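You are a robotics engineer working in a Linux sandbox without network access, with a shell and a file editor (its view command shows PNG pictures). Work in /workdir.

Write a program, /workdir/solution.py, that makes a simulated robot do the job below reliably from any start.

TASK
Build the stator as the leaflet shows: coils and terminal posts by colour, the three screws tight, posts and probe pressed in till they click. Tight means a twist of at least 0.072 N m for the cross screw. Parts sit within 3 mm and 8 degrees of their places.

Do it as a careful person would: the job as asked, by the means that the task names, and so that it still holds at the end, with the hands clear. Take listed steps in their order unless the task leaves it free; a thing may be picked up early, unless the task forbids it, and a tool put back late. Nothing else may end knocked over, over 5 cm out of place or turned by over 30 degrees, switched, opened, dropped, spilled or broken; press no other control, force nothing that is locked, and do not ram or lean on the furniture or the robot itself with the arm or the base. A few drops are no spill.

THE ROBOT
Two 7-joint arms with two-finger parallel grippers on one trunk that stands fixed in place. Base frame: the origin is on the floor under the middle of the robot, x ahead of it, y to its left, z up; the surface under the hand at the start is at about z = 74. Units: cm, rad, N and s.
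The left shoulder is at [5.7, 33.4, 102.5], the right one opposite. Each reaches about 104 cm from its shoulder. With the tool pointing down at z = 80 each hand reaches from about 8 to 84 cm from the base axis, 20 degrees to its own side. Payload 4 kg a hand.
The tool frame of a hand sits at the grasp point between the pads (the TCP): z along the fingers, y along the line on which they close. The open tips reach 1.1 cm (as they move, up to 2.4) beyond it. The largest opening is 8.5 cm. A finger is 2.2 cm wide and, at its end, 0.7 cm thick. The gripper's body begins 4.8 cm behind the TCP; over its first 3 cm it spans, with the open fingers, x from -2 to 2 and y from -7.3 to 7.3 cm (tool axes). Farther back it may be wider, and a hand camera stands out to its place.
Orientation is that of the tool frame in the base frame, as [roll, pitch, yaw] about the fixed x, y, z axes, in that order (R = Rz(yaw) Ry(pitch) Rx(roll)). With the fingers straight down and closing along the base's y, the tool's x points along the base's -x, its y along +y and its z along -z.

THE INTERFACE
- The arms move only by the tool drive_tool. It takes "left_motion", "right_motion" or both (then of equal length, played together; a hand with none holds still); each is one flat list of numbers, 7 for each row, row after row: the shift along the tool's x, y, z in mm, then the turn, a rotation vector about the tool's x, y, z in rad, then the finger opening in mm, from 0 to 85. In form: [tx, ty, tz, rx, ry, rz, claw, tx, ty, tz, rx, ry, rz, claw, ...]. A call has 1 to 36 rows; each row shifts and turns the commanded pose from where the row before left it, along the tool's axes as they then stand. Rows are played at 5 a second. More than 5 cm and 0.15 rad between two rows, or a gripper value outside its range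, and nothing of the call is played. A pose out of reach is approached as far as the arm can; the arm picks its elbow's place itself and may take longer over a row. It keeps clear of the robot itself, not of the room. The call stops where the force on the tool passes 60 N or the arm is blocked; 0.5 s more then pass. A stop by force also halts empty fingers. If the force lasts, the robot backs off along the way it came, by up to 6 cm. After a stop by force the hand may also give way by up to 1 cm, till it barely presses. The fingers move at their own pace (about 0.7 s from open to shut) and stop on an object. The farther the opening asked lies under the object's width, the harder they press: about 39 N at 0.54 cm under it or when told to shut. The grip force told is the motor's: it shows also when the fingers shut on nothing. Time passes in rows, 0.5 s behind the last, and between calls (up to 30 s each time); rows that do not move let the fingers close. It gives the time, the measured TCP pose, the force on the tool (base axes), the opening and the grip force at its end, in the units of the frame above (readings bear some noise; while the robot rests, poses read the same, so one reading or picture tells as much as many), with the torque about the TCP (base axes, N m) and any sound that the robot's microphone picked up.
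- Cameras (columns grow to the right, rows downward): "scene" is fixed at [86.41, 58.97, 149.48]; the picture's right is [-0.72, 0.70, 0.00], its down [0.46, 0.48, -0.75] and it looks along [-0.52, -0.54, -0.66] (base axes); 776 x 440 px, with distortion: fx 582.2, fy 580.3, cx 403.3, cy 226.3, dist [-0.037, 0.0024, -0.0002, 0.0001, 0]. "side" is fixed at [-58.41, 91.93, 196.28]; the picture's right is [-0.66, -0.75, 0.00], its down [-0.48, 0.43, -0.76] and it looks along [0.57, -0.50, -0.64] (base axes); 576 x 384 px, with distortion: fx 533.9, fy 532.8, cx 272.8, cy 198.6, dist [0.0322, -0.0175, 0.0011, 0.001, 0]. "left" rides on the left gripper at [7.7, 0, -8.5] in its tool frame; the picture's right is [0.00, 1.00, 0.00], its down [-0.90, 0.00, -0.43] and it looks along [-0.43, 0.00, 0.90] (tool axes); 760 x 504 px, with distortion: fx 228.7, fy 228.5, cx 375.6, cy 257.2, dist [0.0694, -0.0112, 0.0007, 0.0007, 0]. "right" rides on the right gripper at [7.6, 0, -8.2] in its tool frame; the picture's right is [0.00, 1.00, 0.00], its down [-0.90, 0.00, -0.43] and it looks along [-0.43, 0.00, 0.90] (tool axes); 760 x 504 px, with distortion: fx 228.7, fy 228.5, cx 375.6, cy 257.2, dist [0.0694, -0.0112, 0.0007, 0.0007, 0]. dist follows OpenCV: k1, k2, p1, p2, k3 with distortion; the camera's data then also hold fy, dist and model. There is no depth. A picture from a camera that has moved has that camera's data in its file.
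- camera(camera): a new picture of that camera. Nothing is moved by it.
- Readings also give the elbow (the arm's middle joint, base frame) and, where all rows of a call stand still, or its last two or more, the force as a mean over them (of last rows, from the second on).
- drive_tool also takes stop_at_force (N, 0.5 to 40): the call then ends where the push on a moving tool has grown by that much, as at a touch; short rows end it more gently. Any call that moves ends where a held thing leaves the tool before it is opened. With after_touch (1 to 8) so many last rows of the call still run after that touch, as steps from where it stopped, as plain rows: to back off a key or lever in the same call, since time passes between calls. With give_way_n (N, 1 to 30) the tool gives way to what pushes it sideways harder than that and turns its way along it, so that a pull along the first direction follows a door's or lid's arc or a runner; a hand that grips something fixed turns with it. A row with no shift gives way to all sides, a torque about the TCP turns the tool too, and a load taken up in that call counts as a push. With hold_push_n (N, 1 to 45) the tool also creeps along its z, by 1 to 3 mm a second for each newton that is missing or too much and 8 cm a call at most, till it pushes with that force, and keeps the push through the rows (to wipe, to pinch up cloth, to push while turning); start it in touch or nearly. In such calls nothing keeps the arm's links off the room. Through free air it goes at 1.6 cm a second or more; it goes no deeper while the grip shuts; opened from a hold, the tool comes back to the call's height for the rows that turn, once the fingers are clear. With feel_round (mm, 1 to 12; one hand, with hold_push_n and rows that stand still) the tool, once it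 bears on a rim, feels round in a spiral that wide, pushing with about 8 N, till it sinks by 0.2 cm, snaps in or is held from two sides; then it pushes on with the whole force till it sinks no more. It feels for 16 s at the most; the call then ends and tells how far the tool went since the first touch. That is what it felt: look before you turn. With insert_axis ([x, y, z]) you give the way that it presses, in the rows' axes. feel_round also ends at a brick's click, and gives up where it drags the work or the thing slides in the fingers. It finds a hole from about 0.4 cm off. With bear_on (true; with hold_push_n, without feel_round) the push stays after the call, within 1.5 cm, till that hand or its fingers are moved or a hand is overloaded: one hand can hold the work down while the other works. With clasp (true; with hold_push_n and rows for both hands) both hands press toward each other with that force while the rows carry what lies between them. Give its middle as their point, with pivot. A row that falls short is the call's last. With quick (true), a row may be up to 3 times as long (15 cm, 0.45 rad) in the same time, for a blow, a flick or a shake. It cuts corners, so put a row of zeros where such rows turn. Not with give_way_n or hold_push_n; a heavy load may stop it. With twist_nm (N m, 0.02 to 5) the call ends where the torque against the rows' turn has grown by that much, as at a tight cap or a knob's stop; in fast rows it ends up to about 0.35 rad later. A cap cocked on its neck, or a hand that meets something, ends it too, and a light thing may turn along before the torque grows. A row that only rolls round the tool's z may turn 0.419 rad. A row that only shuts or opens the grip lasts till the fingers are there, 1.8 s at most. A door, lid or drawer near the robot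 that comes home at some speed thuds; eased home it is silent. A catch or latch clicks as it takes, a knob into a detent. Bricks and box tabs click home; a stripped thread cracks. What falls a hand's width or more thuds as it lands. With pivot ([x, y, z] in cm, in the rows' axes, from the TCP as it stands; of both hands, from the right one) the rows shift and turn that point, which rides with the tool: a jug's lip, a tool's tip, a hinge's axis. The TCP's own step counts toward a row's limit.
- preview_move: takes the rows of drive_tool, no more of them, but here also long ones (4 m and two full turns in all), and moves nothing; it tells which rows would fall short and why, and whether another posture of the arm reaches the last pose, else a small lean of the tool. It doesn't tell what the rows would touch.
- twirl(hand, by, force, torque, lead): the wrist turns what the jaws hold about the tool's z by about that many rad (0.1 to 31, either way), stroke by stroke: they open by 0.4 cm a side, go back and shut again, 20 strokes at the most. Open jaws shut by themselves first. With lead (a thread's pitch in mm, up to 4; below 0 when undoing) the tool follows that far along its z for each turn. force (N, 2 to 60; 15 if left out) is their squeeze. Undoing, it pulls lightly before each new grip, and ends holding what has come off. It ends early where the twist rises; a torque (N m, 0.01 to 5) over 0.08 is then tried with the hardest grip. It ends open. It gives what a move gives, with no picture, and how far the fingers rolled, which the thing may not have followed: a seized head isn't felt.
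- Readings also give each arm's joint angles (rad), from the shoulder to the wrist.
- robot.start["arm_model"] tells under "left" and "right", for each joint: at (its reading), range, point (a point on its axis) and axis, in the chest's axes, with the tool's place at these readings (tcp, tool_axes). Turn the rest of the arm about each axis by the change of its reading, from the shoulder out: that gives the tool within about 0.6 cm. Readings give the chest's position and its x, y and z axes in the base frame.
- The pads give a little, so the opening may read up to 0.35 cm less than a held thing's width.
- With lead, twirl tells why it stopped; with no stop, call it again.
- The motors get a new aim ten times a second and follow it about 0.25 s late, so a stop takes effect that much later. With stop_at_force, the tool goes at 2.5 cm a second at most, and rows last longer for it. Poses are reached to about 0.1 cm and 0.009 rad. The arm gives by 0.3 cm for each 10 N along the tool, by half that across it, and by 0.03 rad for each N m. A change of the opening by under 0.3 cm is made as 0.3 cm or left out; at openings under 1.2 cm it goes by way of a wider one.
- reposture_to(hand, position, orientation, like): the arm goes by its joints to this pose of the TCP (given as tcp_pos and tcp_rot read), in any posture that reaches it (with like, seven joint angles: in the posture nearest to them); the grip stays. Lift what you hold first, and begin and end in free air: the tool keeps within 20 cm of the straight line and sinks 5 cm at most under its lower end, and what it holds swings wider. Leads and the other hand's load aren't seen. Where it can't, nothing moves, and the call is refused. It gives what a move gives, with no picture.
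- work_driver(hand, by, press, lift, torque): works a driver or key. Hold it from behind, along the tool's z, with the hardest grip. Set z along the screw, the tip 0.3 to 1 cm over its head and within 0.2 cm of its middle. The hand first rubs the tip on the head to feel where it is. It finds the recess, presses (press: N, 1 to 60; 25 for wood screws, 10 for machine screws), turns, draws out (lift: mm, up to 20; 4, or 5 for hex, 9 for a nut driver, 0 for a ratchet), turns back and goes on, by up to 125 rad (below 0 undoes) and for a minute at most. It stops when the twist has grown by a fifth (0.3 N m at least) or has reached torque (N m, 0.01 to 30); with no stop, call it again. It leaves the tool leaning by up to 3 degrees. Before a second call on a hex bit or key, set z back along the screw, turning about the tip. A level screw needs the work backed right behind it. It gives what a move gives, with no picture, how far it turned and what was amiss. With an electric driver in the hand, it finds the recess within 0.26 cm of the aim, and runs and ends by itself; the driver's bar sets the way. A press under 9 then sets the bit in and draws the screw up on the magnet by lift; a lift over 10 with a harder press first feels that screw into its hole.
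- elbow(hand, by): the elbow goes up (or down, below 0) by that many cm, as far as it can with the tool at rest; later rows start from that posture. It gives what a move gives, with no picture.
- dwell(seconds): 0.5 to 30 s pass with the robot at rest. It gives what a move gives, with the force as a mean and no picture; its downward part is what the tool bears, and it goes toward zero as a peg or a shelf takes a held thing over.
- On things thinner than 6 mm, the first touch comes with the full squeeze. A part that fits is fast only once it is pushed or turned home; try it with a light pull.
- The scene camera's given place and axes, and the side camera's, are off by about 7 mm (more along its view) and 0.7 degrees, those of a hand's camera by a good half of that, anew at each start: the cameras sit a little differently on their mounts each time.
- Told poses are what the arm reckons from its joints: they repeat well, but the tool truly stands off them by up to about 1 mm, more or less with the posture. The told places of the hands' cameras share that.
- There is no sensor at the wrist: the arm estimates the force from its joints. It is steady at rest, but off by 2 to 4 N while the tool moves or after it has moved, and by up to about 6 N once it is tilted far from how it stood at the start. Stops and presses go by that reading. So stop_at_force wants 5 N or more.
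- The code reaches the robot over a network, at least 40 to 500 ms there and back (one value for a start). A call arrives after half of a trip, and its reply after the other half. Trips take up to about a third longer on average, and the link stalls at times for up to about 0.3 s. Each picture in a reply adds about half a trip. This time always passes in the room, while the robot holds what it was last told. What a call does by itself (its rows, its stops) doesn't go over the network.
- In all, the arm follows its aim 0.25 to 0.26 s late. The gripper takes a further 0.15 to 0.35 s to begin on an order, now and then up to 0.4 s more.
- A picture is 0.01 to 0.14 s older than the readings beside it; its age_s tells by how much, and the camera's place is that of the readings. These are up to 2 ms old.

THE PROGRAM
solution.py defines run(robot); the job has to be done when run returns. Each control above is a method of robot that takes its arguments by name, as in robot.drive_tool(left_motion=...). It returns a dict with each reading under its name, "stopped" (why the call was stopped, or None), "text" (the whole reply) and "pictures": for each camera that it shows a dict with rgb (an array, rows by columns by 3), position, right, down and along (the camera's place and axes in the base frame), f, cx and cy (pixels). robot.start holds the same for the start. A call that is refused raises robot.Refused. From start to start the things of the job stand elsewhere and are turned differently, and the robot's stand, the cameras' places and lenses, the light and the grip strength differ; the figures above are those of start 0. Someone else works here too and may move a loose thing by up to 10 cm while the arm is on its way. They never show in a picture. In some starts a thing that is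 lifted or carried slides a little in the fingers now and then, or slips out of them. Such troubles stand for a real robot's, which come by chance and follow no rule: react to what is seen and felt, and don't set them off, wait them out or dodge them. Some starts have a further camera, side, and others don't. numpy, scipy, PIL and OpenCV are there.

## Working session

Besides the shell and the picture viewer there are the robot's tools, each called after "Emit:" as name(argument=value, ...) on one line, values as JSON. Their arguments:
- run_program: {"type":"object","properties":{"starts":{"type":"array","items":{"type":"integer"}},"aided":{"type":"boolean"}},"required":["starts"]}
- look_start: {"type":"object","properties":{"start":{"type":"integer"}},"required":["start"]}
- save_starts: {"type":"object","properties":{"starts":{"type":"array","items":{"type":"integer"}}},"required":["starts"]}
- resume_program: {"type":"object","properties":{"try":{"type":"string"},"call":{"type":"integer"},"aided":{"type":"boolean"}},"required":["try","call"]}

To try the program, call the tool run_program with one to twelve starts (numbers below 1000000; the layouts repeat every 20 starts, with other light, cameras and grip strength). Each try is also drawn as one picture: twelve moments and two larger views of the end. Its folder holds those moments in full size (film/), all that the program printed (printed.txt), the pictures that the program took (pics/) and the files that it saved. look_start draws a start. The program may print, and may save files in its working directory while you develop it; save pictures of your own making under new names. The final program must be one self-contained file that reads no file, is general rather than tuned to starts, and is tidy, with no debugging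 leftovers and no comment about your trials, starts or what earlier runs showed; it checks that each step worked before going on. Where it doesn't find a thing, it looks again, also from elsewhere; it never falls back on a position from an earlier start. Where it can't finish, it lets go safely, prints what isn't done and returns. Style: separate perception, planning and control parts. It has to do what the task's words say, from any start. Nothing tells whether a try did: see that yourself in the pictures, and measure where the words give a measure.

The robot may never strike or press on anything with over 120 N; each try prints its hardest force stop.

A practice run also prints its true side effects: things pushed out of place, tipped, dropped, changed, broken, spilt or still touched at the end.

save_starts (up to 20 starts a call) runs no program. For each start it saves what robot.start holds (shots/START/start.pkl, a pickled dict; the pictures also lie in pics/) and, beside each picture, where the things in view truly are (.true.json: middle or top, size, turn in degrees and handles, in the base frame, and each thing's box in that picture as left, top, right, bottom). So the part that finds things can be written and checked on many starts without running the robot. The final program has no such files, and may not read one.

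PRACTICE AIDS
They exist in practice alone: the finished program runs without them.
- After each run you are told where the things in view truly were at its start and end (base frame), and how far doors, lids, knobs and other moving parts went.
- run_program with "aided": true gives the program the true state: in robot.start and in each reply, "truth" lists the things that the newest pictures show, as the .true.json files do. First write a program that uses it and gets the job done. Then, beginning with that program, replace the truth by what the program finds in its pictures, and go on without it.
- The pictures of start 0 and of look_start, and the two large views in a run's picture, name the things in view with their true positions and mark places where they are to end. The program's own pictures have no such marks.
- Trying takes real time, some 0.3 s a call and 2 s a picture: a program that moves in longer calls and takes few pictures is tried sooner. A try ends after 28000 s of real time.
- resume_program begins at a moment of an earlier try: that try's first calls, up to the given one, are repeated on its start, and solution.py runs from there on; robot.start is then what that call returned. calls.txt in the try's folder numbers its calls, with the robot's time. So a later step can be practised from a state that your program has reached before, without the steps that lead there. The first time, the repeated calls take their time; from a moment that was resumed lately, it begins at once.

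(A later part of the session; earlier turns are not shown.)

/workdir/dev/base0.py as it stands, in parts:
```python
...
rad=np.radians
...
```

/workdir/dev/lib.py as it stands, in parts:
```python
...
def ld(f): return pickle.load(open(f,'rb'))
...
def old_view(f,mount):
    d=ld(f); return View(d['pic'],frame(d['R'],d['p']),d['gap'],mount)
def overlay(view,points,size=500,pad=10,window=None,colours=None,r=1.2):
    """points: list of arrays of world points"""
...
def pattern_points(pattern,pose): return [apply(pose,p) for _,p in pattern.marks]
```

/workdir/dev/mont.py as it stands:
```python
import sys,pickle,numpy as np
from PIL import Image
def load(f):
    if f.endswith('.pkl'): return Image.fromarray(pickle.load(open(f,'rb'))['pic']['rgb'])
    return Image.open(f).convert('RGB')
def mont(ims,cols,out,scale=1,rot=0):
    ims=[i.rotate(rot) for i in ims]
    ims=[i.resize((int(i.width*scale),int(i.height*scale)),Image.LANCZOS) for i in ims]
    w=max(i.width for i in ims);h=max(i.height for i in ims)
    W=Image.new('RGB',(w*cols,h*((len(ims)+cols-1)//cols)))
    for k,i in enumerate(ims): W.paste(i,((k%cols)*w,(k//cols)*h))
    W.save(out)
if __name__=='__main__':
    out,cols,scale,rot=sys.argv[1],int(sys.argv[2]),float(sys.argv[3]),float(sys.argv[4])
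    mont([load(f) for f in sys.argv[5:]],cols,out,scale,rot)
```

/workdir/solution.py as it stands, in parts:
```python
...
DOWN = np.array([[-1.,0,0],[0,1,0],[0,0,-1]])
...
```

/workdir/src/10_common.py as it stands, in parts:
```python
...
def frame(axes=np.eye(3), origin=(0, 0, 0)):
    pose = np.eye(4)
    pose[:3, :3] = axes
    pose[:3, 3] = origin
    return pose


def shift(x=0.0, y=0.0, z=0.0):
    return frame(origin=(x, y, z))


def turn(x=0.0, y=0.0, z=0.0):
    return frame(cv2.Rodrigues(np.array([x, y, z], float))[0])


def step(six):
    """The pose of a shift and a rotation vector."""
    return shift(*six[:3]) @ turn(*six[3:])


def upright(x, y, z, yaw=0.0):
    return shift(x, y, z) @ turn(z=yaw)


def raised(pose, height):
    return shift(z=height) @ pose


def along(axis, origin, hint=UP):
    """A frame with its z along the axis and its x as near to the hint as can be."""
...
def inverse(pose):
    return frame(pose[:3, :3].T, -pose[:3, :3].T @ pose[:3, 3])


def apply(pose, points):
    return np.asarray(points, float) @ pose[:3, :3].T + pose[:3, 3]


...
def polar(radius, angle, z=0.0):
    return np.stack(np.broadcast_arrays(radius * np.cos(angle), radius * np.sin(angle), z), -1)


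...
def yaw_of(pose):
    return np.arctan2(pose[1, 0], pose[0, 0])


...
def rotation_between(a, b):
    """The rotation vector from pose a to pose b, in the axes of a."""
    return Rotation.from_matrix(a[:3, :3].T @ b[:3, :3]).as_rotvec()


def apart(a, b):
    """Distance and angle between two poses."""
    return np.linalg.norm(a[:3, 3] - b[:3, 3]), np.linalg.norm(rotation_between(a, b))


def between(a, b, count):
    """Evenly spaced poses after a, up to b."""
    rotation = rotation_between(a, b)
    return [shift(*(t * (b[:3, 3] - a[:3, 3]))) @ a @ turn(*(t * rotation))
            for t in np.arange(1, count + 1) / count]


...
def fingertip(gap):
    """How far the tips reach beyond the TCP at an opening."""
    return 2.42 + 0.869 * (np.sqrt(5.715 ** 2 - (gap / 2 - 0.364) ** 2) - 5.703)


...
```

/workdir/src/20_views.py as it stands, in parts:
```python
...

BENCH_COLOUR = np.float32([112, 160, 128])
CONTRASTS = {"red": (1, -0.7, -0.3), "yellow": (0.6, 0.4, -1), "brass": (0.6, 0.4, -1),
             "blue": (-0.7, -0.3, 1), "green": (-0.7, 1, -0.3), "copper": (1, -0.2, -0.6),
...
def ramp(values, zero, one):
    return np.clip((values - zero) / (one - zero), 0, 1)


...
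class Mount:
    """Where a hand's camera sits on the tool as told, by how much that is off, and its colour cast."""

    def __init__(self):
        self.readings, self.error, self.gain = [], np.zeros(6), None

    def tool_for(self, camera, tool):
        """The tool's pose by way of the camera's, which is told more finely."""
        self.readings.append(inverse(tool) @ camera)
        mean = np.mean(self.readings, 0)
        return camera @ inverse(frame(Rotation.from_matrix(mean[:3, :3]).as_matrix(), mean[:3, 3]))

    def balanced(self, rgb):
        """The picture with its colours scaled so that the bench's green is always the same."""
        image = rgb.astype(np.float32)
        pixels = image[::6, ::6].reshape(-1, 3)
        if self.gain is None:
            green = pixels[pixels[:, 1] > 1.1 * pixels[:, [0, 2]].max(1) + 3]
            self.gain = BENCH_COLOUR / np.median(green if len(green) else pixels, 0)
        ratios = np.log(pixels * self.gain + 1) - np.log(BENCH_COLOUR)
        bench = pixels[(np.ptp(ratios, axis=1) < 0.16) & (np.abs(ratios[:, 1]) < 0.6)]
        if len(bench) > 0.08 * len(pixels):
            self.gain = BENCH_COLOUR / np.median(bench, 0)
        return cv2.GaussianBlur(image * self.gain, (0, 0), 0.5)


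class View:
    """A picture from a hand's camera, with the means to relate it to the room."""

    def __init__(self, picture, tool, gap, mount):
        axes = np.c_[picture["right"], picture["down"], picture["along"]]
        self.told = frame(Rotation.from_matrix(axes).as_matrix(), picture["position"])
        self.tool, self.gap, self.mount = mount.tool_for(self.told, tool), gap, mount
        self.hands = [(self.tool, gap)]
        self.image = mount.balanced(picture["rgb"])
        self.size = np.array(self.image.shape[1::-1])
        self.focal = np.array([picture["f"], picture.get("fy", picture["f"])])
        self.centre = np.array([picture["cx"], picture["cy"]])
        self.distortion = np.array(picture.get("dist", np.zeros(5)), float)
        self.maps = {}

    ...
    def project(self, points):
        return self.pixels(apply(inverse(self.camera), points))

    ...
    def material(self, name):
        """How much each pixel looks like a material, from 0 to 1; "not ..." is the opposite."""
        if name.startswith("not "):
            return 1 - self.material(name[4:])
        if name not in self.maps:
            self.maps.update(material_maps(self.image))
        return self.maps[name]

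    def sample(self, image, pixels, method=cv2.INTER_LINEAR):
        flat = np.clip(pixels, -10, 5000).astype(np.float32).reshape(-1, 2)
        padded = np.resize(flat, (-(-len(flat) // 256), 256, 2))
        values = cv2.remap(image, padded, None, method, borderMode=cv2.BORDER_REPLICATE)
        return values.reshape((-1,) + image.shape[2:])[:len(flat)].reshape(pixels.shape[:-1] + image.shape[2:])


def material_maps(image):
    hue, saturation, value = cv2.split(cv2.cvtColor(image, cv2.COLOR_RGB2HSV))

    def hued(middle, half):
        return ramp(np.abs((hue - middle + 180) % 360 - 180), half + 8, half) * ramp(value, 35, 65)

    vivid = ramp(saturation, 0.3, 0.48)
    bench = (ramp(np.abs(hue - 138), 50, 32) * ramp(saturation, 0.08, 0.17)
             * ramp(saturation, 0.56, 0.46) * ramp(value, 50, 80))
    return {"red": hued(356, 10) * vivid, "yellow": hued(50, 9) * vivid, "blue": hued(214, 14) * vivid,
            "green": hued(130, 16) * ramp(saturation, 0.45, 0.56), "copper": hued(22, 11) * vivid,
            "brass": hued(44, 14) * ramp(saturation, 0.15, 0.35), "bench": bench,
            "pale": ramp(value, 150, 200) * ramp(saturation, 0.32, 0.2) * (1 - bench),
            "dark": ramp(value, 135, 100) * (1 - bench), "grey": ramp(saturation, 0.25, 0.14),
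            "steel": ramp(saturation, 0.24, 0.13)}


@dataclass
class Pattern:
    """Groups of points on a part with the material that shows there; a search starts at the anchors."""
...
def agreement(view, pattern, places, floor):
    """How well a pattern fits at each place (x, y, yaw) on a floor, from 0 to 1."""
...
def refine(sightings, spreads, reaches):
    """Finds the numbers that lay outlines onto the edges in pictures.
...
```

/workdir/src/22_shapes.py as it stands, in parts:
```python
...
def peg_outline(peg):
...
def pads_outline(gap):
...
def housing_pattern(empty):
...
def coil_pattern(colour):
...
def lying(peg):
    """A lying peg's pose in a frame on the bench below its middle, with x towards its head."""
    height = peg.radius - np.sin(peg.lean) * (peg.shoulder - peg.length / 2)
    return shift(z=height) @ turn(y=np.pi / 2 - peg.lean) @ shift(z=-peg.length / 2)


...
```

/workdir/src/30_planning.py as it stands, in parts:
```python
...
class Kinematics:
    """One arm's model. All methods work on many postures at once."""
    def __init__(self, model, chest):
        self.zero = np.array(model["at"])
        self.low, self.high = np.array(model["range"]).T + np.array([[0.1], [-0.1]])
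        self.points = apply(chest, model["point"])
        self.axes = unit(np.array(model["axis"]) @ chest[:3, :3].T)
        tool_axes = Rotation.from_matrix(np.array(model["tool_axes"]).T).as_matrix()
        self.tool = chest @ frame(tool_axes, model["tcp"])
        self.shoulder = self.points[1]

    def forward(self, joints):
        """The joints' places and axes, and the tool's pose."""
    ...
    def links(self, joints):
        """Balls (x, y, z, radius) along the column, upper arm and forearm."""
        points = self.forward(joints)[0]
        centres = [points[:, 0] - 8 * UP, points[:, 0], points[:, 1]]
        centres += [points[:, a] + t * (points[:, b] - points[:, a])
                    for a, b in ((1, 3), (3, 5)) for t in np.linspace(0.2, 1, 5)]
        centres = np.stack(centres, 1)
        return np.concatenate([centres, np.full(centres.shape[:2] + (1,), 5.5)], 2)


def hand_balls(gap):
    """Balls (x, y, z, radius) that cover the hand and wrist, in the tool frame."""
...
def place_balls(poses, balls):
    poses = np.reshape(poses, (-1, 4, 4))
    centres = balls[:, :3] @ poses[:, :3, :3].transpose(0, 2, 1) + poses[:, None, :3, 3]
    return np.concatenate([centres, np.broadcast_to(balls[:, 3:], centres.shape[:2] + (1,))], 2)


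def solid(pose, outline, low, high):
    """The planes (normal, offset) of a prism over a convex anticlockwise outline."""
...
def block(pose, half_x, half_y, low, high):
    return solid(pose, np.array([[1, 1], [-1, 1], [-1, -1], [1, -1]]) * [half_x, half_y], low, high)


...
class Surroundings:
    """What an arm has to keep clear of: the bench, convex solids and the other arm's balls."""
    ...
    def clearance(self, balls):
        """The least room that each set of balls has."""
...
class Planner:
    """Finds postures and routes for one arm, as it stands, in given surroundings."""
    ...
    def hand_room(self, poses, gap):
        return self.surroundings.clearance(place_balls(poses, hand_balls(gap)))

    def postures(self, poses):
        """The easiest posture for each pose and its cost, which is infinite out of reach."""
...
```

View /workdir/tmp/a.png

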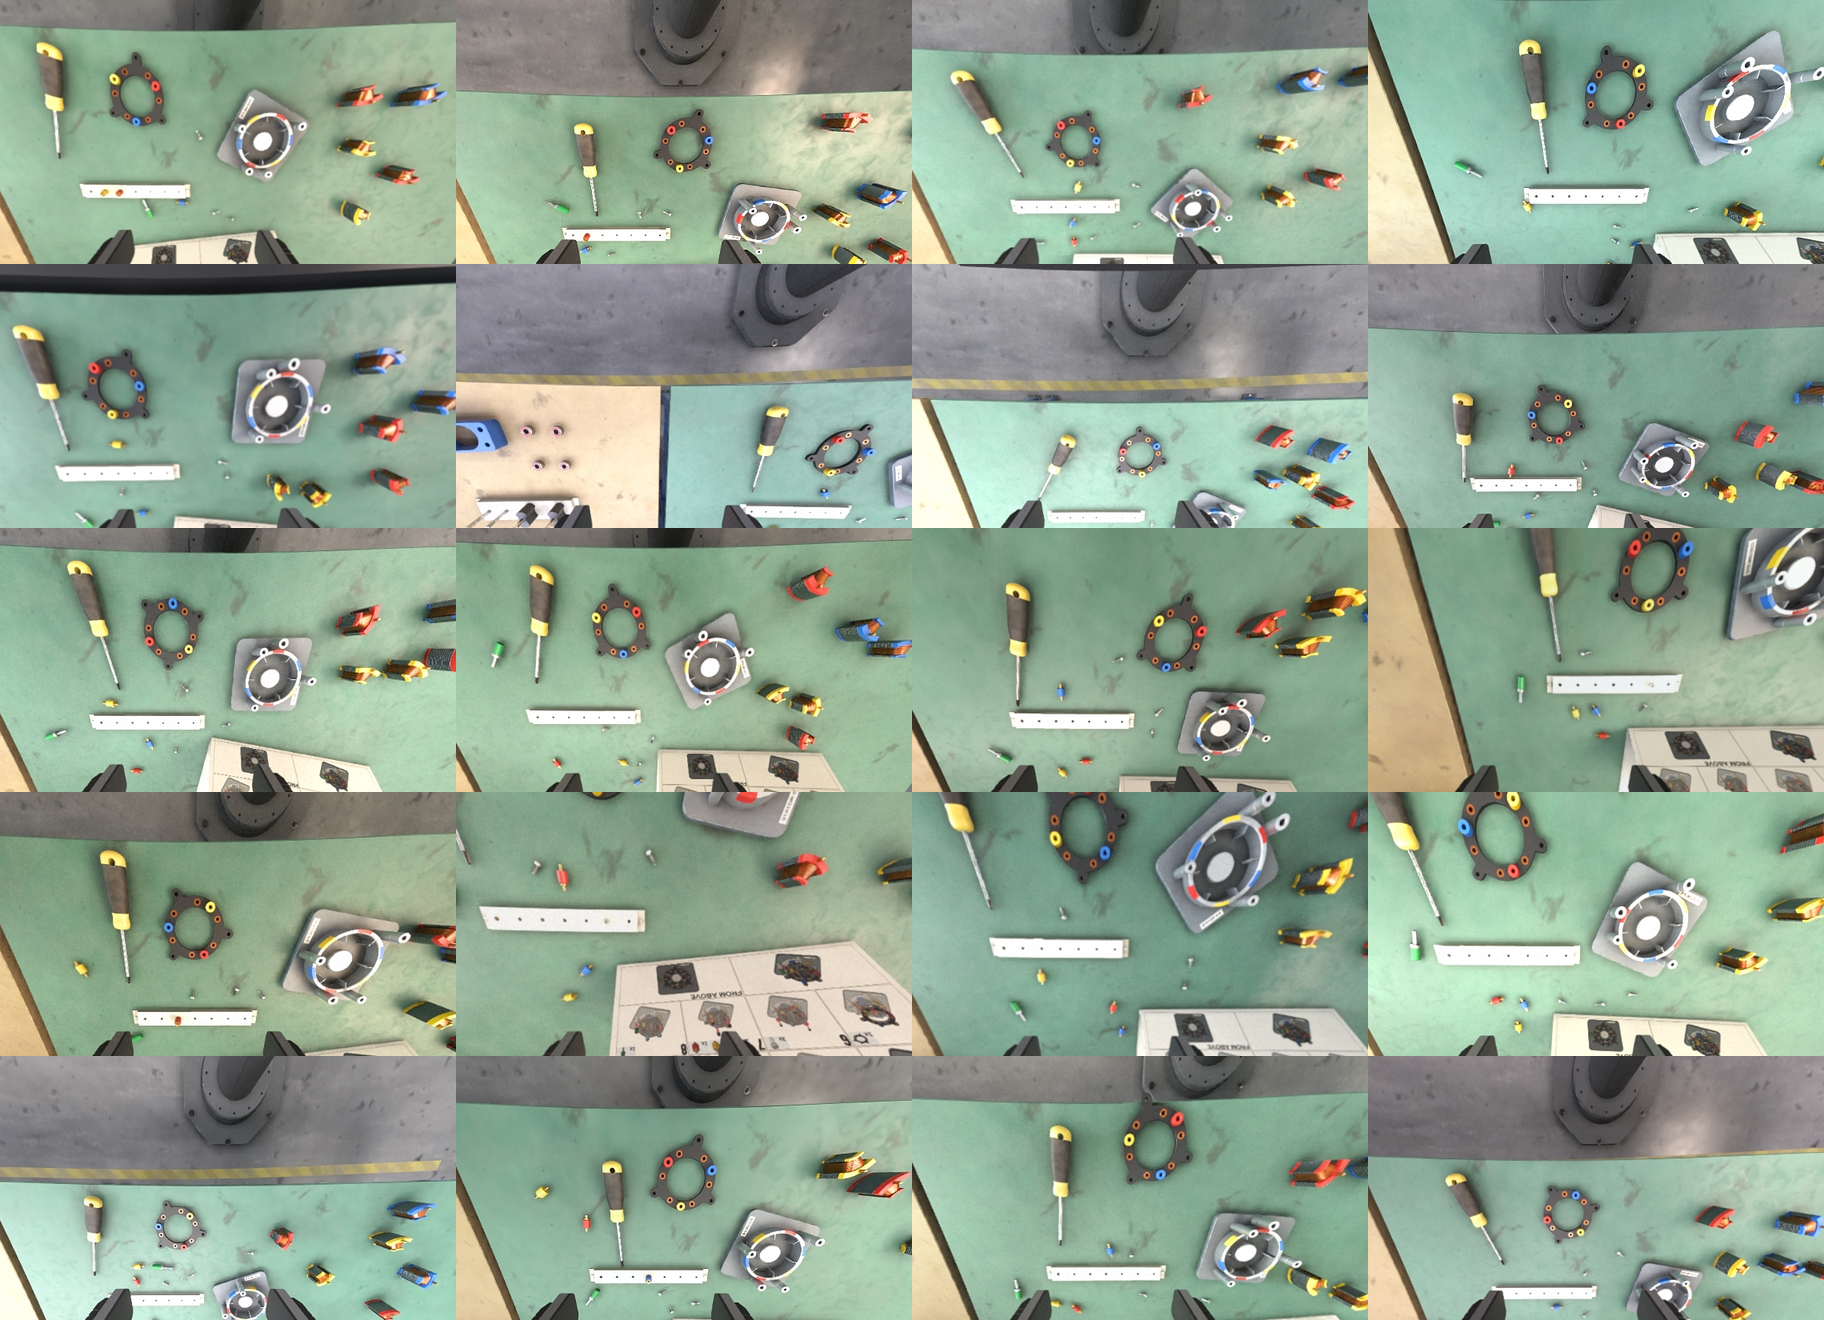

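```bash
cd /workdir; python - <<'E'
import re
p='src/20_views.py';s=open(p).read()
s=s.replace("BENCH_COLOUR = np.float32([112, 160, 128])\n","")
a=s.index("\n    def balanced(self, rgb):");b=s.index("\n\nclass View:")
s=s[:a]+s[b:]
s=s.replace('"""Where a hand\'s camera sits on the tool as told, by how much that is off, and its colour cast."""','"""Where a hand\'s camera sits on the tool as told, and by how much that is off."""')
s=s.replace("self.readings, self.error, self.gain = [], np.zeros(6), None","self.readings, self.error = [], np.zeros(6)")
s=s.replace('mount.balanced(picture["rgb"])','brightened(picture["rgb"])')
a=s.index("def material_maps(image):");b=s.index("@dataclass\nclass Pattern")
s=s[:a]+'''def greenness(image):
    return 1 - (image[..., 0] + image[..., 2]) / (2 * image[..., 1] + 1)


def brightened(rgb):
    """The picture, smoothed, and made brighter if the bench looks dim."""
    image = cv2.GaussianBlur(rgb.astype(np.float32), (0, 0), 0.5)
    pixels = image[::6, ::6].reshape(-1, 3)
    bench = pixels[(np.abs(greenness(pixels) - 0.2) < 0.1) & (pixels.argmax(1) == 1), 1]
    return image * float(np.clip(175 / np.median(bench), 1, 1.5)) if len(bench) > 500 else image


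def material_maps(image):
    hue, saturation, value = cv2.split(cv2.cvtColor(image, cv2.COLOR_RGB2HSV))
    green = greenness(image)

    def hued(middle, half):
        return ramp(np.abs((hue - middle + 180) % 360 - 180), half + 8, half) * ramp(value, 35, 65)

    vivid = ramp(saturation, 0.25, 0.42)
    bench = (ramp(np.abs(hue - 135), 60, 45) * ramp(green, 0.06, 0.12) * ramp(green, 0.42, 0.34)
             * ramp(value, 50, 80))
    grey = ramp(saturation, 0.3, 0.18) * ramp(green, 0.12, 0.06)
    return {"red": hued(358, 10) * vivid, "yellow": hued(52, 9) * vivid, "blue": hued(214, 14) * vivid,
            "green": hued(130, 16) * ramp(green, 0.32, 0.42), "copper": hued(22, 11) * vivid,
            "brass": hued(46, 14) * ramp(saturation, 0.15, 0.35), "bench": bench, "grey": grey,
            "pale": ramp(value, 160, 205) * grey, "dark": ramp(value, 150, 115) * (1 - bench),
            "steel": ramp(saturation, 0.3, 0.2) * ramp(green, 0.15, 0.08)}


'''+s[b:]
open(p,'w').write(s)
E
cat > dev/t6.py <<'E'
from lib import *
R='/workdir/runs/006_start0/'
m=Mount();m.error=np.array([.19,.38,-1.2,-.001,-.002,-.005])
H=upright(41.05,1.27,74,rad(-26.2));C=upright(39.28,20.85,74,rad(-7))
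ims=[]
for n,pat,P in [('h0',housing_pattern(True),H),('h1',housing_pattern(True),H),('h3',housing_pattern(False),H),('c0',coil_pattern('yellow'),C),('c1',coil_pattern('yellow'),C),('c2',coil_pattern('yellow'),C)]:
    v=old_view(R+n+'.pkl',m)
    print(n,agreement(v,pat,np.array([[*P[:2,3],yaw_of(P)]]),74),[(mt,round(float(v.sample(v.material(mt),v.project(apply(P,p))).mean()),2)) for mt,p in pat.marks])
    ims.append(overlay(v,pattern_points(pat,P),400))
mont(ims,3,'/workdir/tmp/a.png')
E
cd dev; python t6.py; python t5.py | head -12
```

```text
h0 [0.995] [('pale', 1.0), ('pale', 1.0), ('pale', 1.0), ('pale', 1.0), ('grey', 1.0), ('not pale', 0.94), ('red', 1.0), ('red', 1.0), ('yellow', 1.0), ('yellow', 1.0), ('blue', 1.0), ('blue', 1.0)]
h1 [0.91] [('pale', 1.0), ('pale', 1.0), ('pale', 1.0), ('pale', 1.0), ('grey', 1.0), ('not pale', 0.96), ('red', 1.0), ('red', 1.0), ('yellow', 0.57), ('yellow', 1.0), ('blue', 0.95), ('blue', 1.0)]
h3 [0.964] [('pale', 1.0), ('pale', 1.0), ('pale', 1.0), ('pale', 1.0), ('grey', 1.0), ('not pale', 0.74), ('not pale', 1.0), ('not bench', 1.0)]
c0 [0.951] [('yellow', 1.0), ('yellow', 1.0), ('yellow', 1.0), ('not yellow', 1.0), ('copper', 0.73), ('not bench', 1.0)]
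c1 [0.975] [('yellow', 1.0), ('yellow', 1.0), ('yellow', 1.0), ('not yellow', 1.0), ('copper', 1.0), ('not bench', 0.85)]
c2 [0.969] [('yellow', 1.0), ('yellow', 0.92), ('yellow', 0.91), ('not yellow', 1.0), ('copper', 0.98), ('not bench', 1.0)]
h0 0.20 0.99 [41.045  1.268 74.   ] -26.5 | [41.059  1.301 73.975] -26.3 0.77 [0.009 0.01  0.009]
h1 0.20 0.95 [41.187  1.309 74.   ] -26.9 | [41.084  1.292 74.015] -26.3 0.78 [0.013 0.013 0.014]
h2 0.22 0.87 [41.083  1.357 74.   ] -26.2 | [41.08   1.297 74.017] -26.3 0.81 [0.012 0.014 0.015]
h5 0.17 0.91 [41.055  1.235 74.   ] -26.5 | [41.023  1.248 73.966] -26.2 0.80 [0.012 0.014 0.014]
h3 0.44 0.97 [41.002  1.141 74.   ] -26.5 | [41.027  1.265 73.971] -26.2 0.78 [0.022 0.025 0.017]
r0 0.16 1.00 [ 33.032 -24.604  74.   ] -97.0 | [ 32.918 -24.719  73.994] -97.0 0.96 [0.004 0.004 0.01 ]
r2 0.14 0.86 [ 33.03  -24.912  74.   ] -96.9 | [ 32.917 -24.722  74.022] -96.9 0.87 [0.006 0.007 0.014]
r4 0.13 1.00 [ 32.89  -24.639  74.   ] -97.0 | [ 32.93  -24.705  74.013] -96.9 0.94 [0.005 0.006 0.012]
c0 0.14 1.00 [39.336 20.841 74.   ] -9.5 | [39.307 20.831 74.061] -6.8 0.96 [0.048 0.051 0.051]
c1 0.13 0.99 [39.371 20.827 74.   ] -10.5 | [39.295 20.881 73.978] -7.6 0.85 [0.061 0.043 0.073]
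c2 0.13 1.00 [39.138 20.426 74.   ] 0.5 | [39.267 20.853 74.029] -6.7 0.89 [0.049 0.061 0.068]
c3 0.13 0.88 [39.211 20.211 74.   ] 2.0 | [39.304 20.771 74.115] -6.7 0.75 [0.046 0.072 0.068]
```

```bash
cd /workdir; cat > src/40_control.py <<'E'


# ======================================================================================
# Control: the arms' moves
# ======================================================================================

class Rig:
    """The robot's two arms, kept up to date with every reply."""

    def __init__(self, robot):
        self.robot = robot
        chest = frame(np.array(robot.start["chest axes"]).T, robot.start["chest position"])
        self.left, self.right = (Arm(self, name, Kinematics(robot.start["arm_model"][name], chest))
                                 for name in ("left", "right"))
        self.arms = (self.left, self.right)
        for arm in self.arms:
            arm.note(robot.start)
            arm.claw = min(arm.gap, WIDEST)

    def call(self, control, **arguments):
        reply = getattr(self.robot, control)(**arguments)
        for arm in self.arms:
            arm.note(reply)
        return reply


class Arm:
    def __init__(self, rig, name, kinematics):
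        self.rig, self.name, self.kinematics, self.mount = rig, name, kinematics, Mount()
        self.pose = self.joints = self.force = self.gap = self.claw = None

    @property
    def other(self):
        return self.rig.right if self is self.rig.left else self.rig.left

    def note(self, reply):
        def reading(key):
            return np.array(reply[f"{self.name}_{key}"], float)

        if f"{self.name}_tcp_pos" in reply:
            self.pose = frame(Rotation.from_euler("xyz", reading("tcp_rot")).as_matrix(), reading("tcp_pos"))
            self.joints, self.force = reading("joint angles"), reading("ft_force")
            self.gap = float(reading("finger_gap"))

    def balls(self):
        return np.r_[self.kinematics.links(self.joints)[0], place_balls(self.pose, hand_balls(self.gap))[0]]

    def look(self):
        picture = self.rig.call("camera", camera=self.name)["pictures"][self.name]
        view = View(picture, self.pose, self.gap, self.mount)
        view.hands.append((self.other.pose, self.other.gap))
        return view

    def drive(self, poses, claw=None, **options):
        """Passes through poses, a row for each. Gives the last reply."""
        if claw is not None:
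            self.claw = float(np.clip(claw, 0, WIDEST))
        rows = [[*(10 * (inverse(a) @ b)[:3, 3]), *rotation_between(a, b), 10 * self.claw]
                for a, b in zip([self.pose] + poses, poses)]
        for first in range(0, len(rows), 36):
            motion = [float(value) for row in rows[first:first + 36] for value in row]
            reply = self.rig.call("drive_tool", **{self.name + "_motion": motion}, **options)
            if reply["stopped"]:
                break
        return reply

    def glide(self, goal, pace=3.0, claw=None, **options):
        """Goes in a straight line, by at most pace in a row."""
        length, angle = apart(self.pose, goal)
        return self.drive(between(self.pose, goal, int(max(length / pace, angle / 0.12)) + 1), claw, **options)

    def settle(self, goal, tolerance=0.05):
        """Takes out what is left between the tool's pose and a goal in free air."""
        for _ in range(3):
            length, angle = apart(self.pose, goal)
            if length < tolerance and angle < 0.012:
                break
            self.glide(goal, 1.0)

    def grip(self, claw):
        """Moves the fingers alone and gives the opening that they come to."""
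        self.drive([self.pose] * 2, claw)
        return self.gap

    def reposture(self, joints, goal=None):
        goal = self.kinematics.forward(joints)[2][0] if goal is None else goal
        return self.rig.call("reposture_to", hand=self.name, position=goal[:3, 3].tolist(),
                             orientation=Rotation.from_matrix(goal[:3, :3]).as_euler("xyz").tolist(),
                             like=joints.tolist())
E
cat > dev/build.py <<'E'
"""build.py [experiment.py | dev | final]: writes solution.py"""
import sys,glob
mode=sys.argv[1]
files=sorted(glob.glob('/workdir/src/*.py'))
if mode.endswith('.py'): files=[f for f in files if f.split('/')[-1]<'50']+['/workdir/dev/hooks.py',mode]
elif mode=='dev': files+=['/workdir/dev/hooks.py']+sys.argv[2:]
text=''.join(open(f).read() for f in files)
compile(text,'solution.py','exec')
open('/workdir/solution.py','w').write(text)
print(len(text.splitlines()),'lines')
E
cat > dev/hooks.py <<'E'


import pickle as _pickle
np.set_printoptions(precision=3, suppress=True, linewidth=200)
_count = [0, 0]
_call = Rig.call
def _logged(self, control, **arguments):
    try:
        reply = _call(self, control, **arguments)
    except self.robot.Refused as e:
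        print(f"   [{_count[1]}] {control} REFUSED {e}")
        raise
    _count[1] += 1
    self.last = reply
    extra = [l for l in reply["text"].splitlines() if l.strip() and not re.match(r"(clock|left_|right_|chest)", l)]
    if control != "camera" and (reply["stopped"] or extra):
        print(f"   [{_count[1]} t={reply.get('clock')}] {control}: {reply['stopped']} | {' '.join(extra)[:420]}")
    return reply
Rig.call = _logged
_look = Arm.look
def _saving(self):
    view = _look(self)
    _count[0] += 1
    r = self.rig.last
    pic = dict(r["pictures"][self.name])
    pic["rgb"] = cv2.imencode(".png", pic["rgb"])[1]
    _pickle.dump(dict(pic=pic, hands=view.hands, error=self.mount.error.copy(), truth=r.get("truth"), arm=self.name), open(f"v{_count[0]:03d}.pkl", "wb"))
    print(f"   view {_count[0]} {self.name} call {_count[1]} t={r.get('clock')} at {self.pose[:3, 3]}")
    return view
Arm.look = _saving
E
cat >> dev/lib.py <<'E'
def run_dir(n): return sorted(glob.glob(f'/workdir/runs/{n:03d}_*'))[0] if isinstance(n,int) else n
def saved_view(run,k,error=None):
    d=ld(f'{run_dir(run)}/v{k:03d}.pkl');pic=dict(d['pic']);pic['rgb']=cv2.imdecode(pic['rgb'],1)
    m=Mount();m.error=d['error'] if error is None else np.array(error,float)
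    v=View(pic,*d['hands'][0],m);v.hands=d['hands'];v.truth=d['truth'];v.arm=d['arm'];return v
def crop(v,window=(230,120,530,380),size=450): return overlay(v,[],size,window=window)
E
mkdir -p dev/exp; cat > dev/exp/e1.py <<'E'


def run(robot):
    rig = Rig(robot); L, R = rig.arms
    R.mount.error = np.array([.19, .38, -1.2, -.001, -.002, -.005])
    H = upright(41.07, 1.28, 74, rad(-26.2))
    leaf = upright(77.1, -10.8, 74, rad(8)) @ turn(x=np.pi / 2)
    solids = [block(H, 7.3, 7.3, 0, 6.5), solid(leaf, [(-9.65, 0), (9.65, 0), (1, 26.5)], -21, 21)]
    def planner(arm): return Planner(arm.kinematics, arm.joints, Surroundings(74, solids, arm.other.balls()))
    def travel(arm, pose):
        P = planner(arm); J, c = P.postures([pose]); assert np.isfinite(c[0])
        route = P.route(J[0], hand_balls(arm.gap)); print("route", route)
        for q in route[:-1]: arm.reposture(q)
        arm.reposture(J[0], pose); print("  at", apart(arm.pose, pose), arm.joints - J[0], rig.last["clock"])
    v = L.look()
    x, share, sure = refine([(v, pads_outline(v.gap), lambda six: inverse(v.told @ step(six)) @ v.tool, False)], [.5, .5, .8, 0, 0, 0], (12, 8, 5, 3, 2, 1.5))
    L.mount.error = x; print("left mount", x, share, sure)
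    S = upright(59.23, -7.45, 74, rad(-78.3))
    grip = S @ shift(-1.0, 0, 0.06 + fingertip(0.4)) @ turn(z=np.pi) @ frame(DOWN)
    R.grip(2.0); L.grip(2.0)
    travel(R, raised(grip, 7)); R.look()
    R.glide(raised(grip, .5)); R.settle(raised(grip, .5)); R.glide(grip, .3, stop_at_force=6); print("z err", R.pose[2, 3] - grip[2, 3], R.force)
    print("gap", R.grip(0), R.force); R.look()
    R.glide(raised(grip, 8)); v = R.look(); print("gap", R.gap)
    f = fit([v], peg_outline(SCREW), v.tool @ inverse(grip) @ S @ lying(SCREW), [.2, .1, .1, .1, .1, .1]); held = inverse(v.tool) @ f.pose
    print("held", f.share, f.sureness, held, inverse(grip) @ S @ lying(SCREW))
    held = inverse(grip) @ S @ lying(SCREW)
    heading = polar(1, rad(80))
    give = along(heading, (44, -14, 88)); give = give @ turn(y=-SCREW.lean)
    print("peg axis", (give @ held)[:3, 2])
    travel(R, give); R.look()
    peg = R.pose @ held
    take = along(-UP, apply(peg, [0, 0, 1.62 + fingertip(.86)]), np.cross(heading, -UP))
    travel(L, raised(take, 7)); v = L.look(); R.look()
    f = fit([v], peg_outline(SCREW), peg, [.3, .3, .1, .05, .05, 0]); print("seen by left", f.share, f.sureness, f.pose[:3, 3] - peg[:3, 3], f.pose[:3, 2])
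    L.glide(raised(take, 1.0), 2); L.settle(raised(take, 1.0)); v = L.look(); w = R.look()
    f = fit([v, w], peg_outline(SCREW), peg, [.3, .3, .3, .1, .1, 0]); print("seen by both", f.share, f.sureness, f.pose[:3, 3] - peg[:3, 3], f.pose[:3, 2])
    take = along(-UP, apply(f.pose, [0, 0, 1.8]) + (fingertip(.86) - .2) * UP, np.cross(heading, -UP))
    L.glide(take, .5); L.settle(take); L.look(); R.look()
    print("taker gap", L.grip(0), L.force, R.force); L.look(); R.look()
    R.grip(2.0); R.glide(R.pose @ shift(z=-2.5), 1); print("taker gap", L.gap); v = L.look(); w = R.look()
    f = fit([v, w], peg_outline(SCREW), f.pose, [.2, .2, .2, .1, .1, 0]); held = inverse(v.tool) @ f.pose; print("in taker", f.share, f.sureness, held)
    R.glide(R.pose @ shift(z=-12))
    travel(R, shift(35, -45, 100) @ frame(DOWN))
    hole = apply(H, polar(EAR_CIRCLE, EARS[2], PILLAR_TOP))
    goal = L.pose.copy(); goal[:3, :3] = along(-UP, hole, L.pose[:3, 0])[:3, :3]; goal[:3, 3] = hole - goal[:3, :3] @ held[:3, 3]
    L.glide(raised(goal, 5)); v = L.look()
    f = fit([v], housing_outline, H, [.3, .3, .2, .01, .01, .02]); print("housing by left", f.share, f.pose[:3, 3])
    hole = apply(f.pose, polar(EAR_CIRCLE, EARS[2], PILLAR_TOP)); goal[:3, 3] = hole - goal[:3, :3] @ held[:3, 3]
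    L.glide(raised(goal, .3), 2); L.settle(raised(goal, .3)); L.look()
    L.glide(raised(goal, -1.2), .15, stop_at_force=6); print("sunk", goal[2, 3] - L.pose[2, 3], L.force); L.look()
    for k in range(3):
        rig.call("twirl", hand="left", by=31, lead=0.7, torque=0.12); print("sunk", goal[2, 3] - L.pose[2, 3], L.force, L.gap); L.claw = L.gap; L.look()
        if rig.last["stopped"]: break
    L.glide(raised(L.pose, 4)); L.look()
E
python dev/build.py dev/exp/e1.py
```

```text
1074 lines
```

Emit:
run_program(starts=[0], aided=true)

```text
start 0: the program crashed; ended at 4 s after 3 calls; force stops 0; side effects: none; picture: runs/008_start0/film.png
truly, at the start (base frame, cm): stator housing middle [41.1, 1.2, 77.3], turned -26.0 degrees; red stator coil middle [33.6, 17.3, 77.1], turned 15.0 degrees; yellow stator coil middle [57.7, 25.6, 77.1], turned -81.0 degrees; blue stator coil middle [33.5, 44.4, 77.1], turned 132.0 degrees; red stator coil middle [48.4, 30.8, 77.1], turned 9.0 degrees; yellow stator coil middle [42.5, 20.5, 77.1], turned -7.0 degrees; blue stator coil middle [33.8, 27.3, 77.1], turned 22.0 degrees; connection ring middle [32.1, -24.6, 74.9], turned -97.0 degrees; cross screw middle [39.9, -12.3, 74.3], turned 153.0 degrees; cross screw middle [61.2, -3.8, 74.3], turned -24.0 degrees; cross screw middle [59.2, -7.5, 74.4], turned 104.0 degrees; red terminal post middle [53.0, -31.6, 76.1], turned -90.0 degrees; yellow terminal post middle [53.0, -35.2, 76.1], turned -90.0 degrees; blue terminal post middle [56.1, -16.5, 74.7], turned 87.0 degrees; temperature probe middle [57.9, -25.8, 74.7], turned 16.0 degrees; leaflet middle [77.1, -10.8, 87.3], turned -82.0 degrees
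truly, at the end (base frame, cm): stator housing middle [41.1, 1.2, 77.3], turned -26.0 degrees; red stator coil middle [33.6, 17.3, 77.1], turned 15.0 degrees; yellow stator coil middle [57.7, 25.6, 77.1], turned -81.0 degrees; blue stator coil middle [33.5, 44.4, 77.1], turned 132.0 degrees; red stator coil middle [48.4, 30.8, 77.1], turned 9.0 degrees; yellow stator coil middle [42.5, 20.5, 77.1], turned -7.0 degrees; blue stator coil middle [33.8, 27.3, 77.1], turned 22.0 degrees; connection ring middle [32.1, -24.6, 74.9], turned -97.0 degrees; cross screw middle [39.9, -12.3, 74.3], turned 153.0 degrees; cross screw middle [61.2, -3.8, 74.3], turned -24.0 degrees; cross screw middle [59.2, -7.5, 74.4], turned 104.0 degrees; red terminal post middle [53.0, -31.6, 76.1], turned -90.0 degrees; yellow terminal post middle [53.0, -35.2, 76.1], turned -90.0 degrees; blue terminal post middle [56.1, -16.5, 74.7], turned 87.0 degrees; temperature probe middle [57.9, -25.8, 74.7], turned 16.0 degrees; leaflet middle [77.1, -10.8, 87.3], turned -82.0 degrees
   view 1 left call 1 t=None at [ 47.49  34.1  101.54]
left mount [-0.37   0.26  -0.413  0.     0.     0.   ] 1.0 [0.006 0.01  0.02  0.    0.    0.   ]
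   [2 t=1.8] drive_tool: None | right joints allow a turn about the tool's z of: [5.934, -1.222]
   [3 t=3.6] drive_tool: None | left joints allow a turn about the tool's z of: [0.873, -6.283]
route None
Traceback (most recent call last):
  File "solution.py", line 1040, in run
    travel(R, raised(grip, 7)); R.look()
    ~~~~~~^^^^^^^^^^^^^^^^^^^^
  File "solution.py", line 1032, in travel
    for q in route[:-1]: arm.reposture(q)
             ~~~~~^^^^^
TypeError: 'NoneType' object is not subscriptable
```

```bash
cd /workdir; wc -l src/* ; cat > dev/t4.py <<'E'
from lib import *
st=ld('/workdir/shots/0/start.pkl')
class Rb: start=st
rig=Rig(Rb);L,R=rig.arms
H = upright(41.07, 1.28, 74, rad(-26.2))
leaf = upright(77.1, -10.8, 74, rad(8)) @ turn(x=np.pi / 2)
solids = [block(H, 7.3, 7.3, 0, 6.5), solid(leaf, [(-9.65, 0), (9.65, 0), (1, 26.5)], -21, 21)]
P=Planner(R.kinematics,R.joints,Surroundings(74,solids,L.balls()))
S = upright(59.23, -7.45, 74, rad(-78.3))
grip = S @ shift(-1.0, 0, 0.06 + fingertip(0.4)) @ turn(z=np.pi) @ frame(DOWN)
J,c=P.postures([raised(grip,7)]);print(J,c,R.joints,P.hand_room([grip,raised(grip,7),R.pose],2))
q=R.joints+np.linspace(0,1,12)[:,None]*(J[0]-R.joints);T=R.kinematics.forward(q)[2]
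print(np.c_[T[:,:3,3],P.hand_room(T,2),P.surroundings.clearance(R.kinematics.links(q))])
print(P.route(J[0],hand_balls(2)))
E
cd dev; python t4.py
```

```text
  169 src/10_common.py
  331 src/20_views.py
  174 src/22_shapes.py
  226 src/30_planning.py
   89 src/40_control.py
  989 total
[[ 0.457  0.862 -0.01   1.223  0.009  1.057 -1.834]] [0.256] [ 0.133  0.332 -0.506  1.377  0.157  1.473  2.51 ] [ 1.089  7.164 25.588]
[[ 44.213 -12.764 108.449  25.546   2.15 ]
 [ 45.902 -11.909 106.631  23.699   2.15 ]
 [ 47.533 -11.09  104.694  21.755   2.15 ]
 [ 49.101 -10.315 102.644  19.693   2.15 ]
 [ 50.601  -9.591 100.489  17.507   2.15 ]
 [ 52.028  -8.925  98.239  15.243   2.15 ]
 [ 53.381  -8.326  95.905  12.918   2.15 ]
 [ 54.657  -7.798  93.501  10.515   2.15 ]
 [ 55.857  -7.346  91.041   8.22    2.15 ]
 [ 56.983  -6.973  88.541   8.726   2.15 ]
 [ 58.038  -6.682  86.018   8.581   2.15 ]
 [ 59.027  -6.471  83.488   7.164   2.15 ]]
None
```

```bash
cd /workdir; python - <<'E'
p='src/30_planning.py';s=open(p).read()
s=s.replace('''        """Balls (x, y, z, radius) along the column, upper arm and forearm."""
        points = self.forward(joints)[0]
        centres = [points[:, 0] - 8 * UP, points[:, 0], points[:, 1]]
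        centres += [points[:, a] + t * (points[:, b] - points[:, a])
                    for a, b in ((1, 3), (3, 5)) for t in np.linspace(0.2, 1, 5)]
        centres = np.stack(centres, 1)
''','''        """Balls (x, y, z, radius) along the upper arm and forearm."""
        points = self.forward(joints)[0]
        centres = np.stack([points[:, a] + t * (points[:, b] - points[:, a])
                            for a, b in ((1, 3), (3, 5)) for t in np.linspace(0.2, 1, 5)], 1)
''')
s=s.replace('''        self.shoulder = self.points[1]
''','''        self.shoulder = self.points[1]
        self.column = np.array([[*(self.shoulder - depth * UP), 5.5] for depth in (0, 8, 16, 24)])
''')
open(p,'w').write(s)
p='src/40_control.py';s=open(p).read()
s=s.replace('''        return np.r_[self.kinematics.links(self.joints)[0], place_balls(self.pose, hand_balls(self.gap))[0]]''','''        return np.r_[self.kinematics.column, self.kinematics.links(self.joints)[0],
                     place_balls(self.pose, hand_balls(self.gap))[0]]''')
open(p,'w').write(s)
p='dev/hooks.py';s=open(p).read()
s=s.replace('r"(clock|left_|right_|chest)"','r"(clock|left_|right_|chest|(left|right) joints allow)"')
open(p,'w').write(s)
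E
cat >> dev/t4.py <<'E'
R.joints=J[0]
give = along(polar(1, rad(80)), (44, -14, 88))
P=Planner(R.kinematics,R.joints,Surroundings(74,solids,L.balls()))
J,c=P.postures([give]);print(J,c);t=time.time();print(P.route(J[0],hand_balls(.4)),time.time()-t)
R.joints=J[0];R.pose=give;R.gap=.4
take = along(-UP, apply(give,[1.8,0,2.1])+9*UP, np.cross(polar(1, rad(80)), -UP));print(take)
P=Planner(L.kinematics,L.joints,Surroundings(74,solids,R.balls()))
J,c=P.postures([take]);print(J,c,P.hand_room([take,raised(take,-7)],2));print(P.route(J[0],hand_balls(2)))
E
cd dev; python t4.py | tail -16; cd ..; python dev/build.py dev/exp/e1.py
```

```text
 [ 54.657  -7.798  93.501  10.515  23.848]
 [ 55.857  -7.346  91.041   8.22   21.874]
 [ 56.983  -6.973  88.541   8.726  20.016]
 [ 58.038  -6.682  86.018   8.581  18.28 ]
 [ 59.027  -6.471  83.488   7.164  16.667]]
[[ 0.457  0.862 -0.01   1.223  0.009  1.057 -1.834]]
[[-0.347  1.163 -0.007  2.106  1.738 -1.543  0.125]] [0.332]
[[ 0.64   0.525  0.028  1.736  0.477  0.626 -1.681]
 [-0.085  0.454 -0.063  2.34   1.342 -0.801 -0.579]
 [-0.347  1.163 -0.007  2.106  1.738 -1.543  0.125]] 0.09466981887817383
[[ -0.985   0.174  -0.     44.365]
 [  0.174   0.985  -0.    -11.932]
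 [  0.     -0.     -1.     98.8  ]
 [  0.      0.      0.      1.   ]]
[[ 0.808  0.732 -0.122  0.976  0.082  1.438  2.406]] [0.167] [6.255 0.316]
[[ 0.808  0.732 -0.122  0.976  0.082  1.438  2.406]]
1074 lines
```

Emit:
run_program(starts=[0], aided=true)

```text
start 0: the program crashed; ended at 56 s after 41 calls; force stops 0; side effects: none; picture: runs/009_start0/film.png
truly, at the start (base frame, cm): stator housing middle [41.1, 1.2, 77.3], turned -26.0 degrees; red stator coil middle [33.6, 17.3, 77.1], turned 15.0 degrees; yellow stator coil middle [57.7, 25.6, 77.1], turned -81.0 degrees; blue stator coil middle [33.5, 44.4, 77.1], turned 132.0 degrees; red stator coil middle [48.4, 30.8, 77.1], turned 9.0 degrees; yellow stator coil middle [42.5, 20.5, 77.1], turned -7.0 degrees; blue stator coil middle [33.8, 27.3, 77.1], turned 22.0 degrees; connection ring middle [32.1, -24.6, 74.9], turned -97.0 degrees; cross screw middle [39.9, -12.3, 74.3], turned 153.0 degrees; cross screw middle [61.2, -3.8, 74.3], turned -24.0 degrees; cross screw middle [59.2, -7.5, 74.4], turned 104.0 degrees; red terminal post middle [53.0, -31.6, 76.1], turned -90.0 degrees; yellow terminal post middle [53.0, -35.2, 76.1], turned -90.0 degrees; blue terminal post middle [56.1, -16.5, 74.7], turned 87.0 degrees; temperature probe middle [57.9, -25.8, 74.7], turned 16.0 degrees; leaflet middle [77.1, -10.8, 87.3], turned -82.0 degrees
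truly, at the end (base frame, cm): stator housing middle [41.1, 1.2, 77.3], turned -26.0 degrees; red stator coil middle [33.6, 17.3, 77.1], turned 15.0 degrees; yellow stator coil middle [57.7, 25.6, 77.1], turned -81.0 degrees; blue stator coil middle [33.5, 44.4, 77.1], turned 132.0 degrees; red stator coil middle [48.4, 30.8, 77.1], turned 9.0 degrees; yellow stator coil middle [42.5, 20.5, 77.1], turned -7.0 degrees; blue stator coil middle [33.8, 27.3, 77.1], turned 22.0 degrees; connection ring middle [32.1, -24.6, 74.9], turned -97.0 degrees; cross screw middle [39.9, -12.3, 74.3], turned 153.0 degrees; cross screw middle [61.2, -3.8, 74.3], turned -24.0 degrees; cross screw middle [45.6, -15.4, 74.3], turned -167.0 degrees; red terminal post middle [53.0, -31.6, 76.1], turned -90.0 degrees; yellow terminal post middle [53.0, -35.2, 76.1], turned -90.0 degrees; blue terminal post middle [56.1, -16.5, 74.7], turned 87.0 degrees; temperature probe middle [57.9, -25.8, 74.7], turned 16.0 degrees; cross screwdriver middle [35.6, -41.2, 75.5], turned -16.0 degrees
.06  0.084 0.045 0.097 0.034] [[ 0.237  0.069  0.969  0.028]
 [ 0.005 -0.998  0.069 -0.006]
 [ 0.972 -0.012 -0.237  2.333]
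 [ 0.     0.     0.     1.   ]] [[ 0.156 -0.     0.988  0.012]
 [-0.    -1.    -0.     0.   ]
 [ 0.988  0.    -0.156  2.309]
 [ 0.     0.     0.     1.   ]]
peg axis [-0. -0.  1.]
route [[ 0.661  0.527  0.032  1.696  0.473  0.696 -1.716]
 [ 0.003  0.368 -0.07   2.348  1.282 -0.638 -0.66 ]
 [-0.341  1.028 -0.015  2.16   1.722 -1.394  0.044]]
  at (np.float64(0.050990195135926064), np.float64(0.0064333054167241815)) [ 0.006  0.005  0.01  -0.001  0.001 -0.013  0.001] 35.4
   view 5 right call 18 t=None at [ 43.95 -14.    87.99]
route [[ 0.806  0.728 -0.123  0.985  0.083  1.432  2.407]]
  at (np.float64(0.06982169032749946), np.float64(0.00436531849239984)) [-0.021 -0.    -0.045  0.006  0.029 -0.004 -0.021] 40.2
   view 6 left call 20 t=None at [ 44.31 -11.75  98.65]
   view 7 right call 21 t=None at [ 43.97 -13.99  88.  ]
seen by left 0.9391686261355222 [0.101 0.05  0.098 0.029 0.048 0.   ] [-0.08   0.063 -0.012] [-0.003  0.014  1.   ]
   view 8 left call 26 t=None at [ 44.36 -11.79  92.81]
   view 9 right call 27 t=None at [ 43.97 -13.99  88.  ]
seen by both 0.6988946739425007 [0.026 0.029 0.053 0.02  0.03  0.   ] [0.106 0.007 0.243] [-0.08   0.029  0.996]
   view 10 left call 32 t=None at [ 44.27 -11.69  91.96]
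   view 11 right call 33 t=None at [ 43.96 -13.98  88.  ]
taker gap 0.0 [ 0.3 -0.9  2.2] [ 2.3  2.8 -2.8]
   view 12 left call 35 t=None at [ 44.29 -11.7   91.99]
   view 13 right call 36 t=None at [ 43.97 -13.98  87.97]
   [37 t=52.5] drive_tool: None | heard: thud
taker gap 0.0
   view 14 left call 39 t=None at [ 44.28 -11.7   91.95]
   view 15 right call 40 t=None at [ 43.6  -16.49  88.38]
in taker 0.5217391304347826 [0.04  0.158 0.124 0.099 0.05  0.   ] [[ 0.006  0.986  0.166 -0.043]
 [ 1.    -0.006  0.002  0.024]
 [ 0.003  0.166 -0.986  4.03 ]
 [ 0.     0.     0.     1.   ]]
route None
Traceback (most recent call last):
  File "solution.py", line 1063, in run
    travel(R, shift(35, -45, 100) @ frame(DOWN))
    ~~~~~~^^^^^^^^^^^^^^^^^^^^^^^^^^^^^^^^^^^^^^
  File "solution.py", line 1032, in travel
    for q in route[:-1]: arm.reposture(q)
             ~~~~~^^^^^
TypeError: 'NoneType' object is not subscriptable
```

```bash
cd /workdir; head -20 runs/009_start0/printed.txt | cut -c1-200; cat > /tmp/v.py <<'E'
import sys;sys.path.insert(0,'/workdir/dev')
from lib import *
mont([crop(saved_view(9,k),(280,200,480,400),380) for k in range(2,16)],5,'/workdir/tmp/a.png')
E
python /tmp/v.py
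```

```text
   view 1 left call 1 t=None at [ 47.49  34.1  101.54]
left mount [-0.361  0.262 -0.411  0.     0.     0.   ] 1.0 [0.005 0.01  0.02  0.    0.    0.   ]
route [[ 0.457  0.862 -0.01   1.223  0.009  1.057 -1.834]]
  at (np.float64(0.0794399780419366), np.float64(0.003929985438868124)) [ 0.009 -0.003  0.022  0.004 -0.019 -0.003  0.019] 17.0
   view 2 right call 5 t=None at [59.05 -6.54 83.52]
z err 0.021617270142471057 [ 1.1 -1.3 -0.6]
gap 0.37 [ 1.  -1.3 -0.5]
   view 3 right call 12 t=None at [59.03 -6.47 76.52]
   view 4 right call 14 t=None at [58.9  -6.4  84.49]
gap 0.37
held 0.5980383009600216 [0.042 0.06  0.084 0.045 0.097 0.034] [[ 0.237  0.069  0.969  0.028]
 [ 0.005 -0.998  0.069 -0.006]
 [ 0.972 -0.012 -0.237  2.333]
 [ 0.     0.     0.     1.   ]] [[ 0.156 -0.     0.988  0.012]
 [-0.    -1.    -0.     0.   ]
 [ 0.988  0.    -0.156  2.309]
 [ 0.     0.     0.     1.   ]]
peg axis [-0. -0.  1.]
route [[ 0.661  0.527  0.032  1.696  0.473  0.696 -1.716]
 [ 0.003  0.368 -0.07   2.348  1.282 -0.638 -0.66 ]
```

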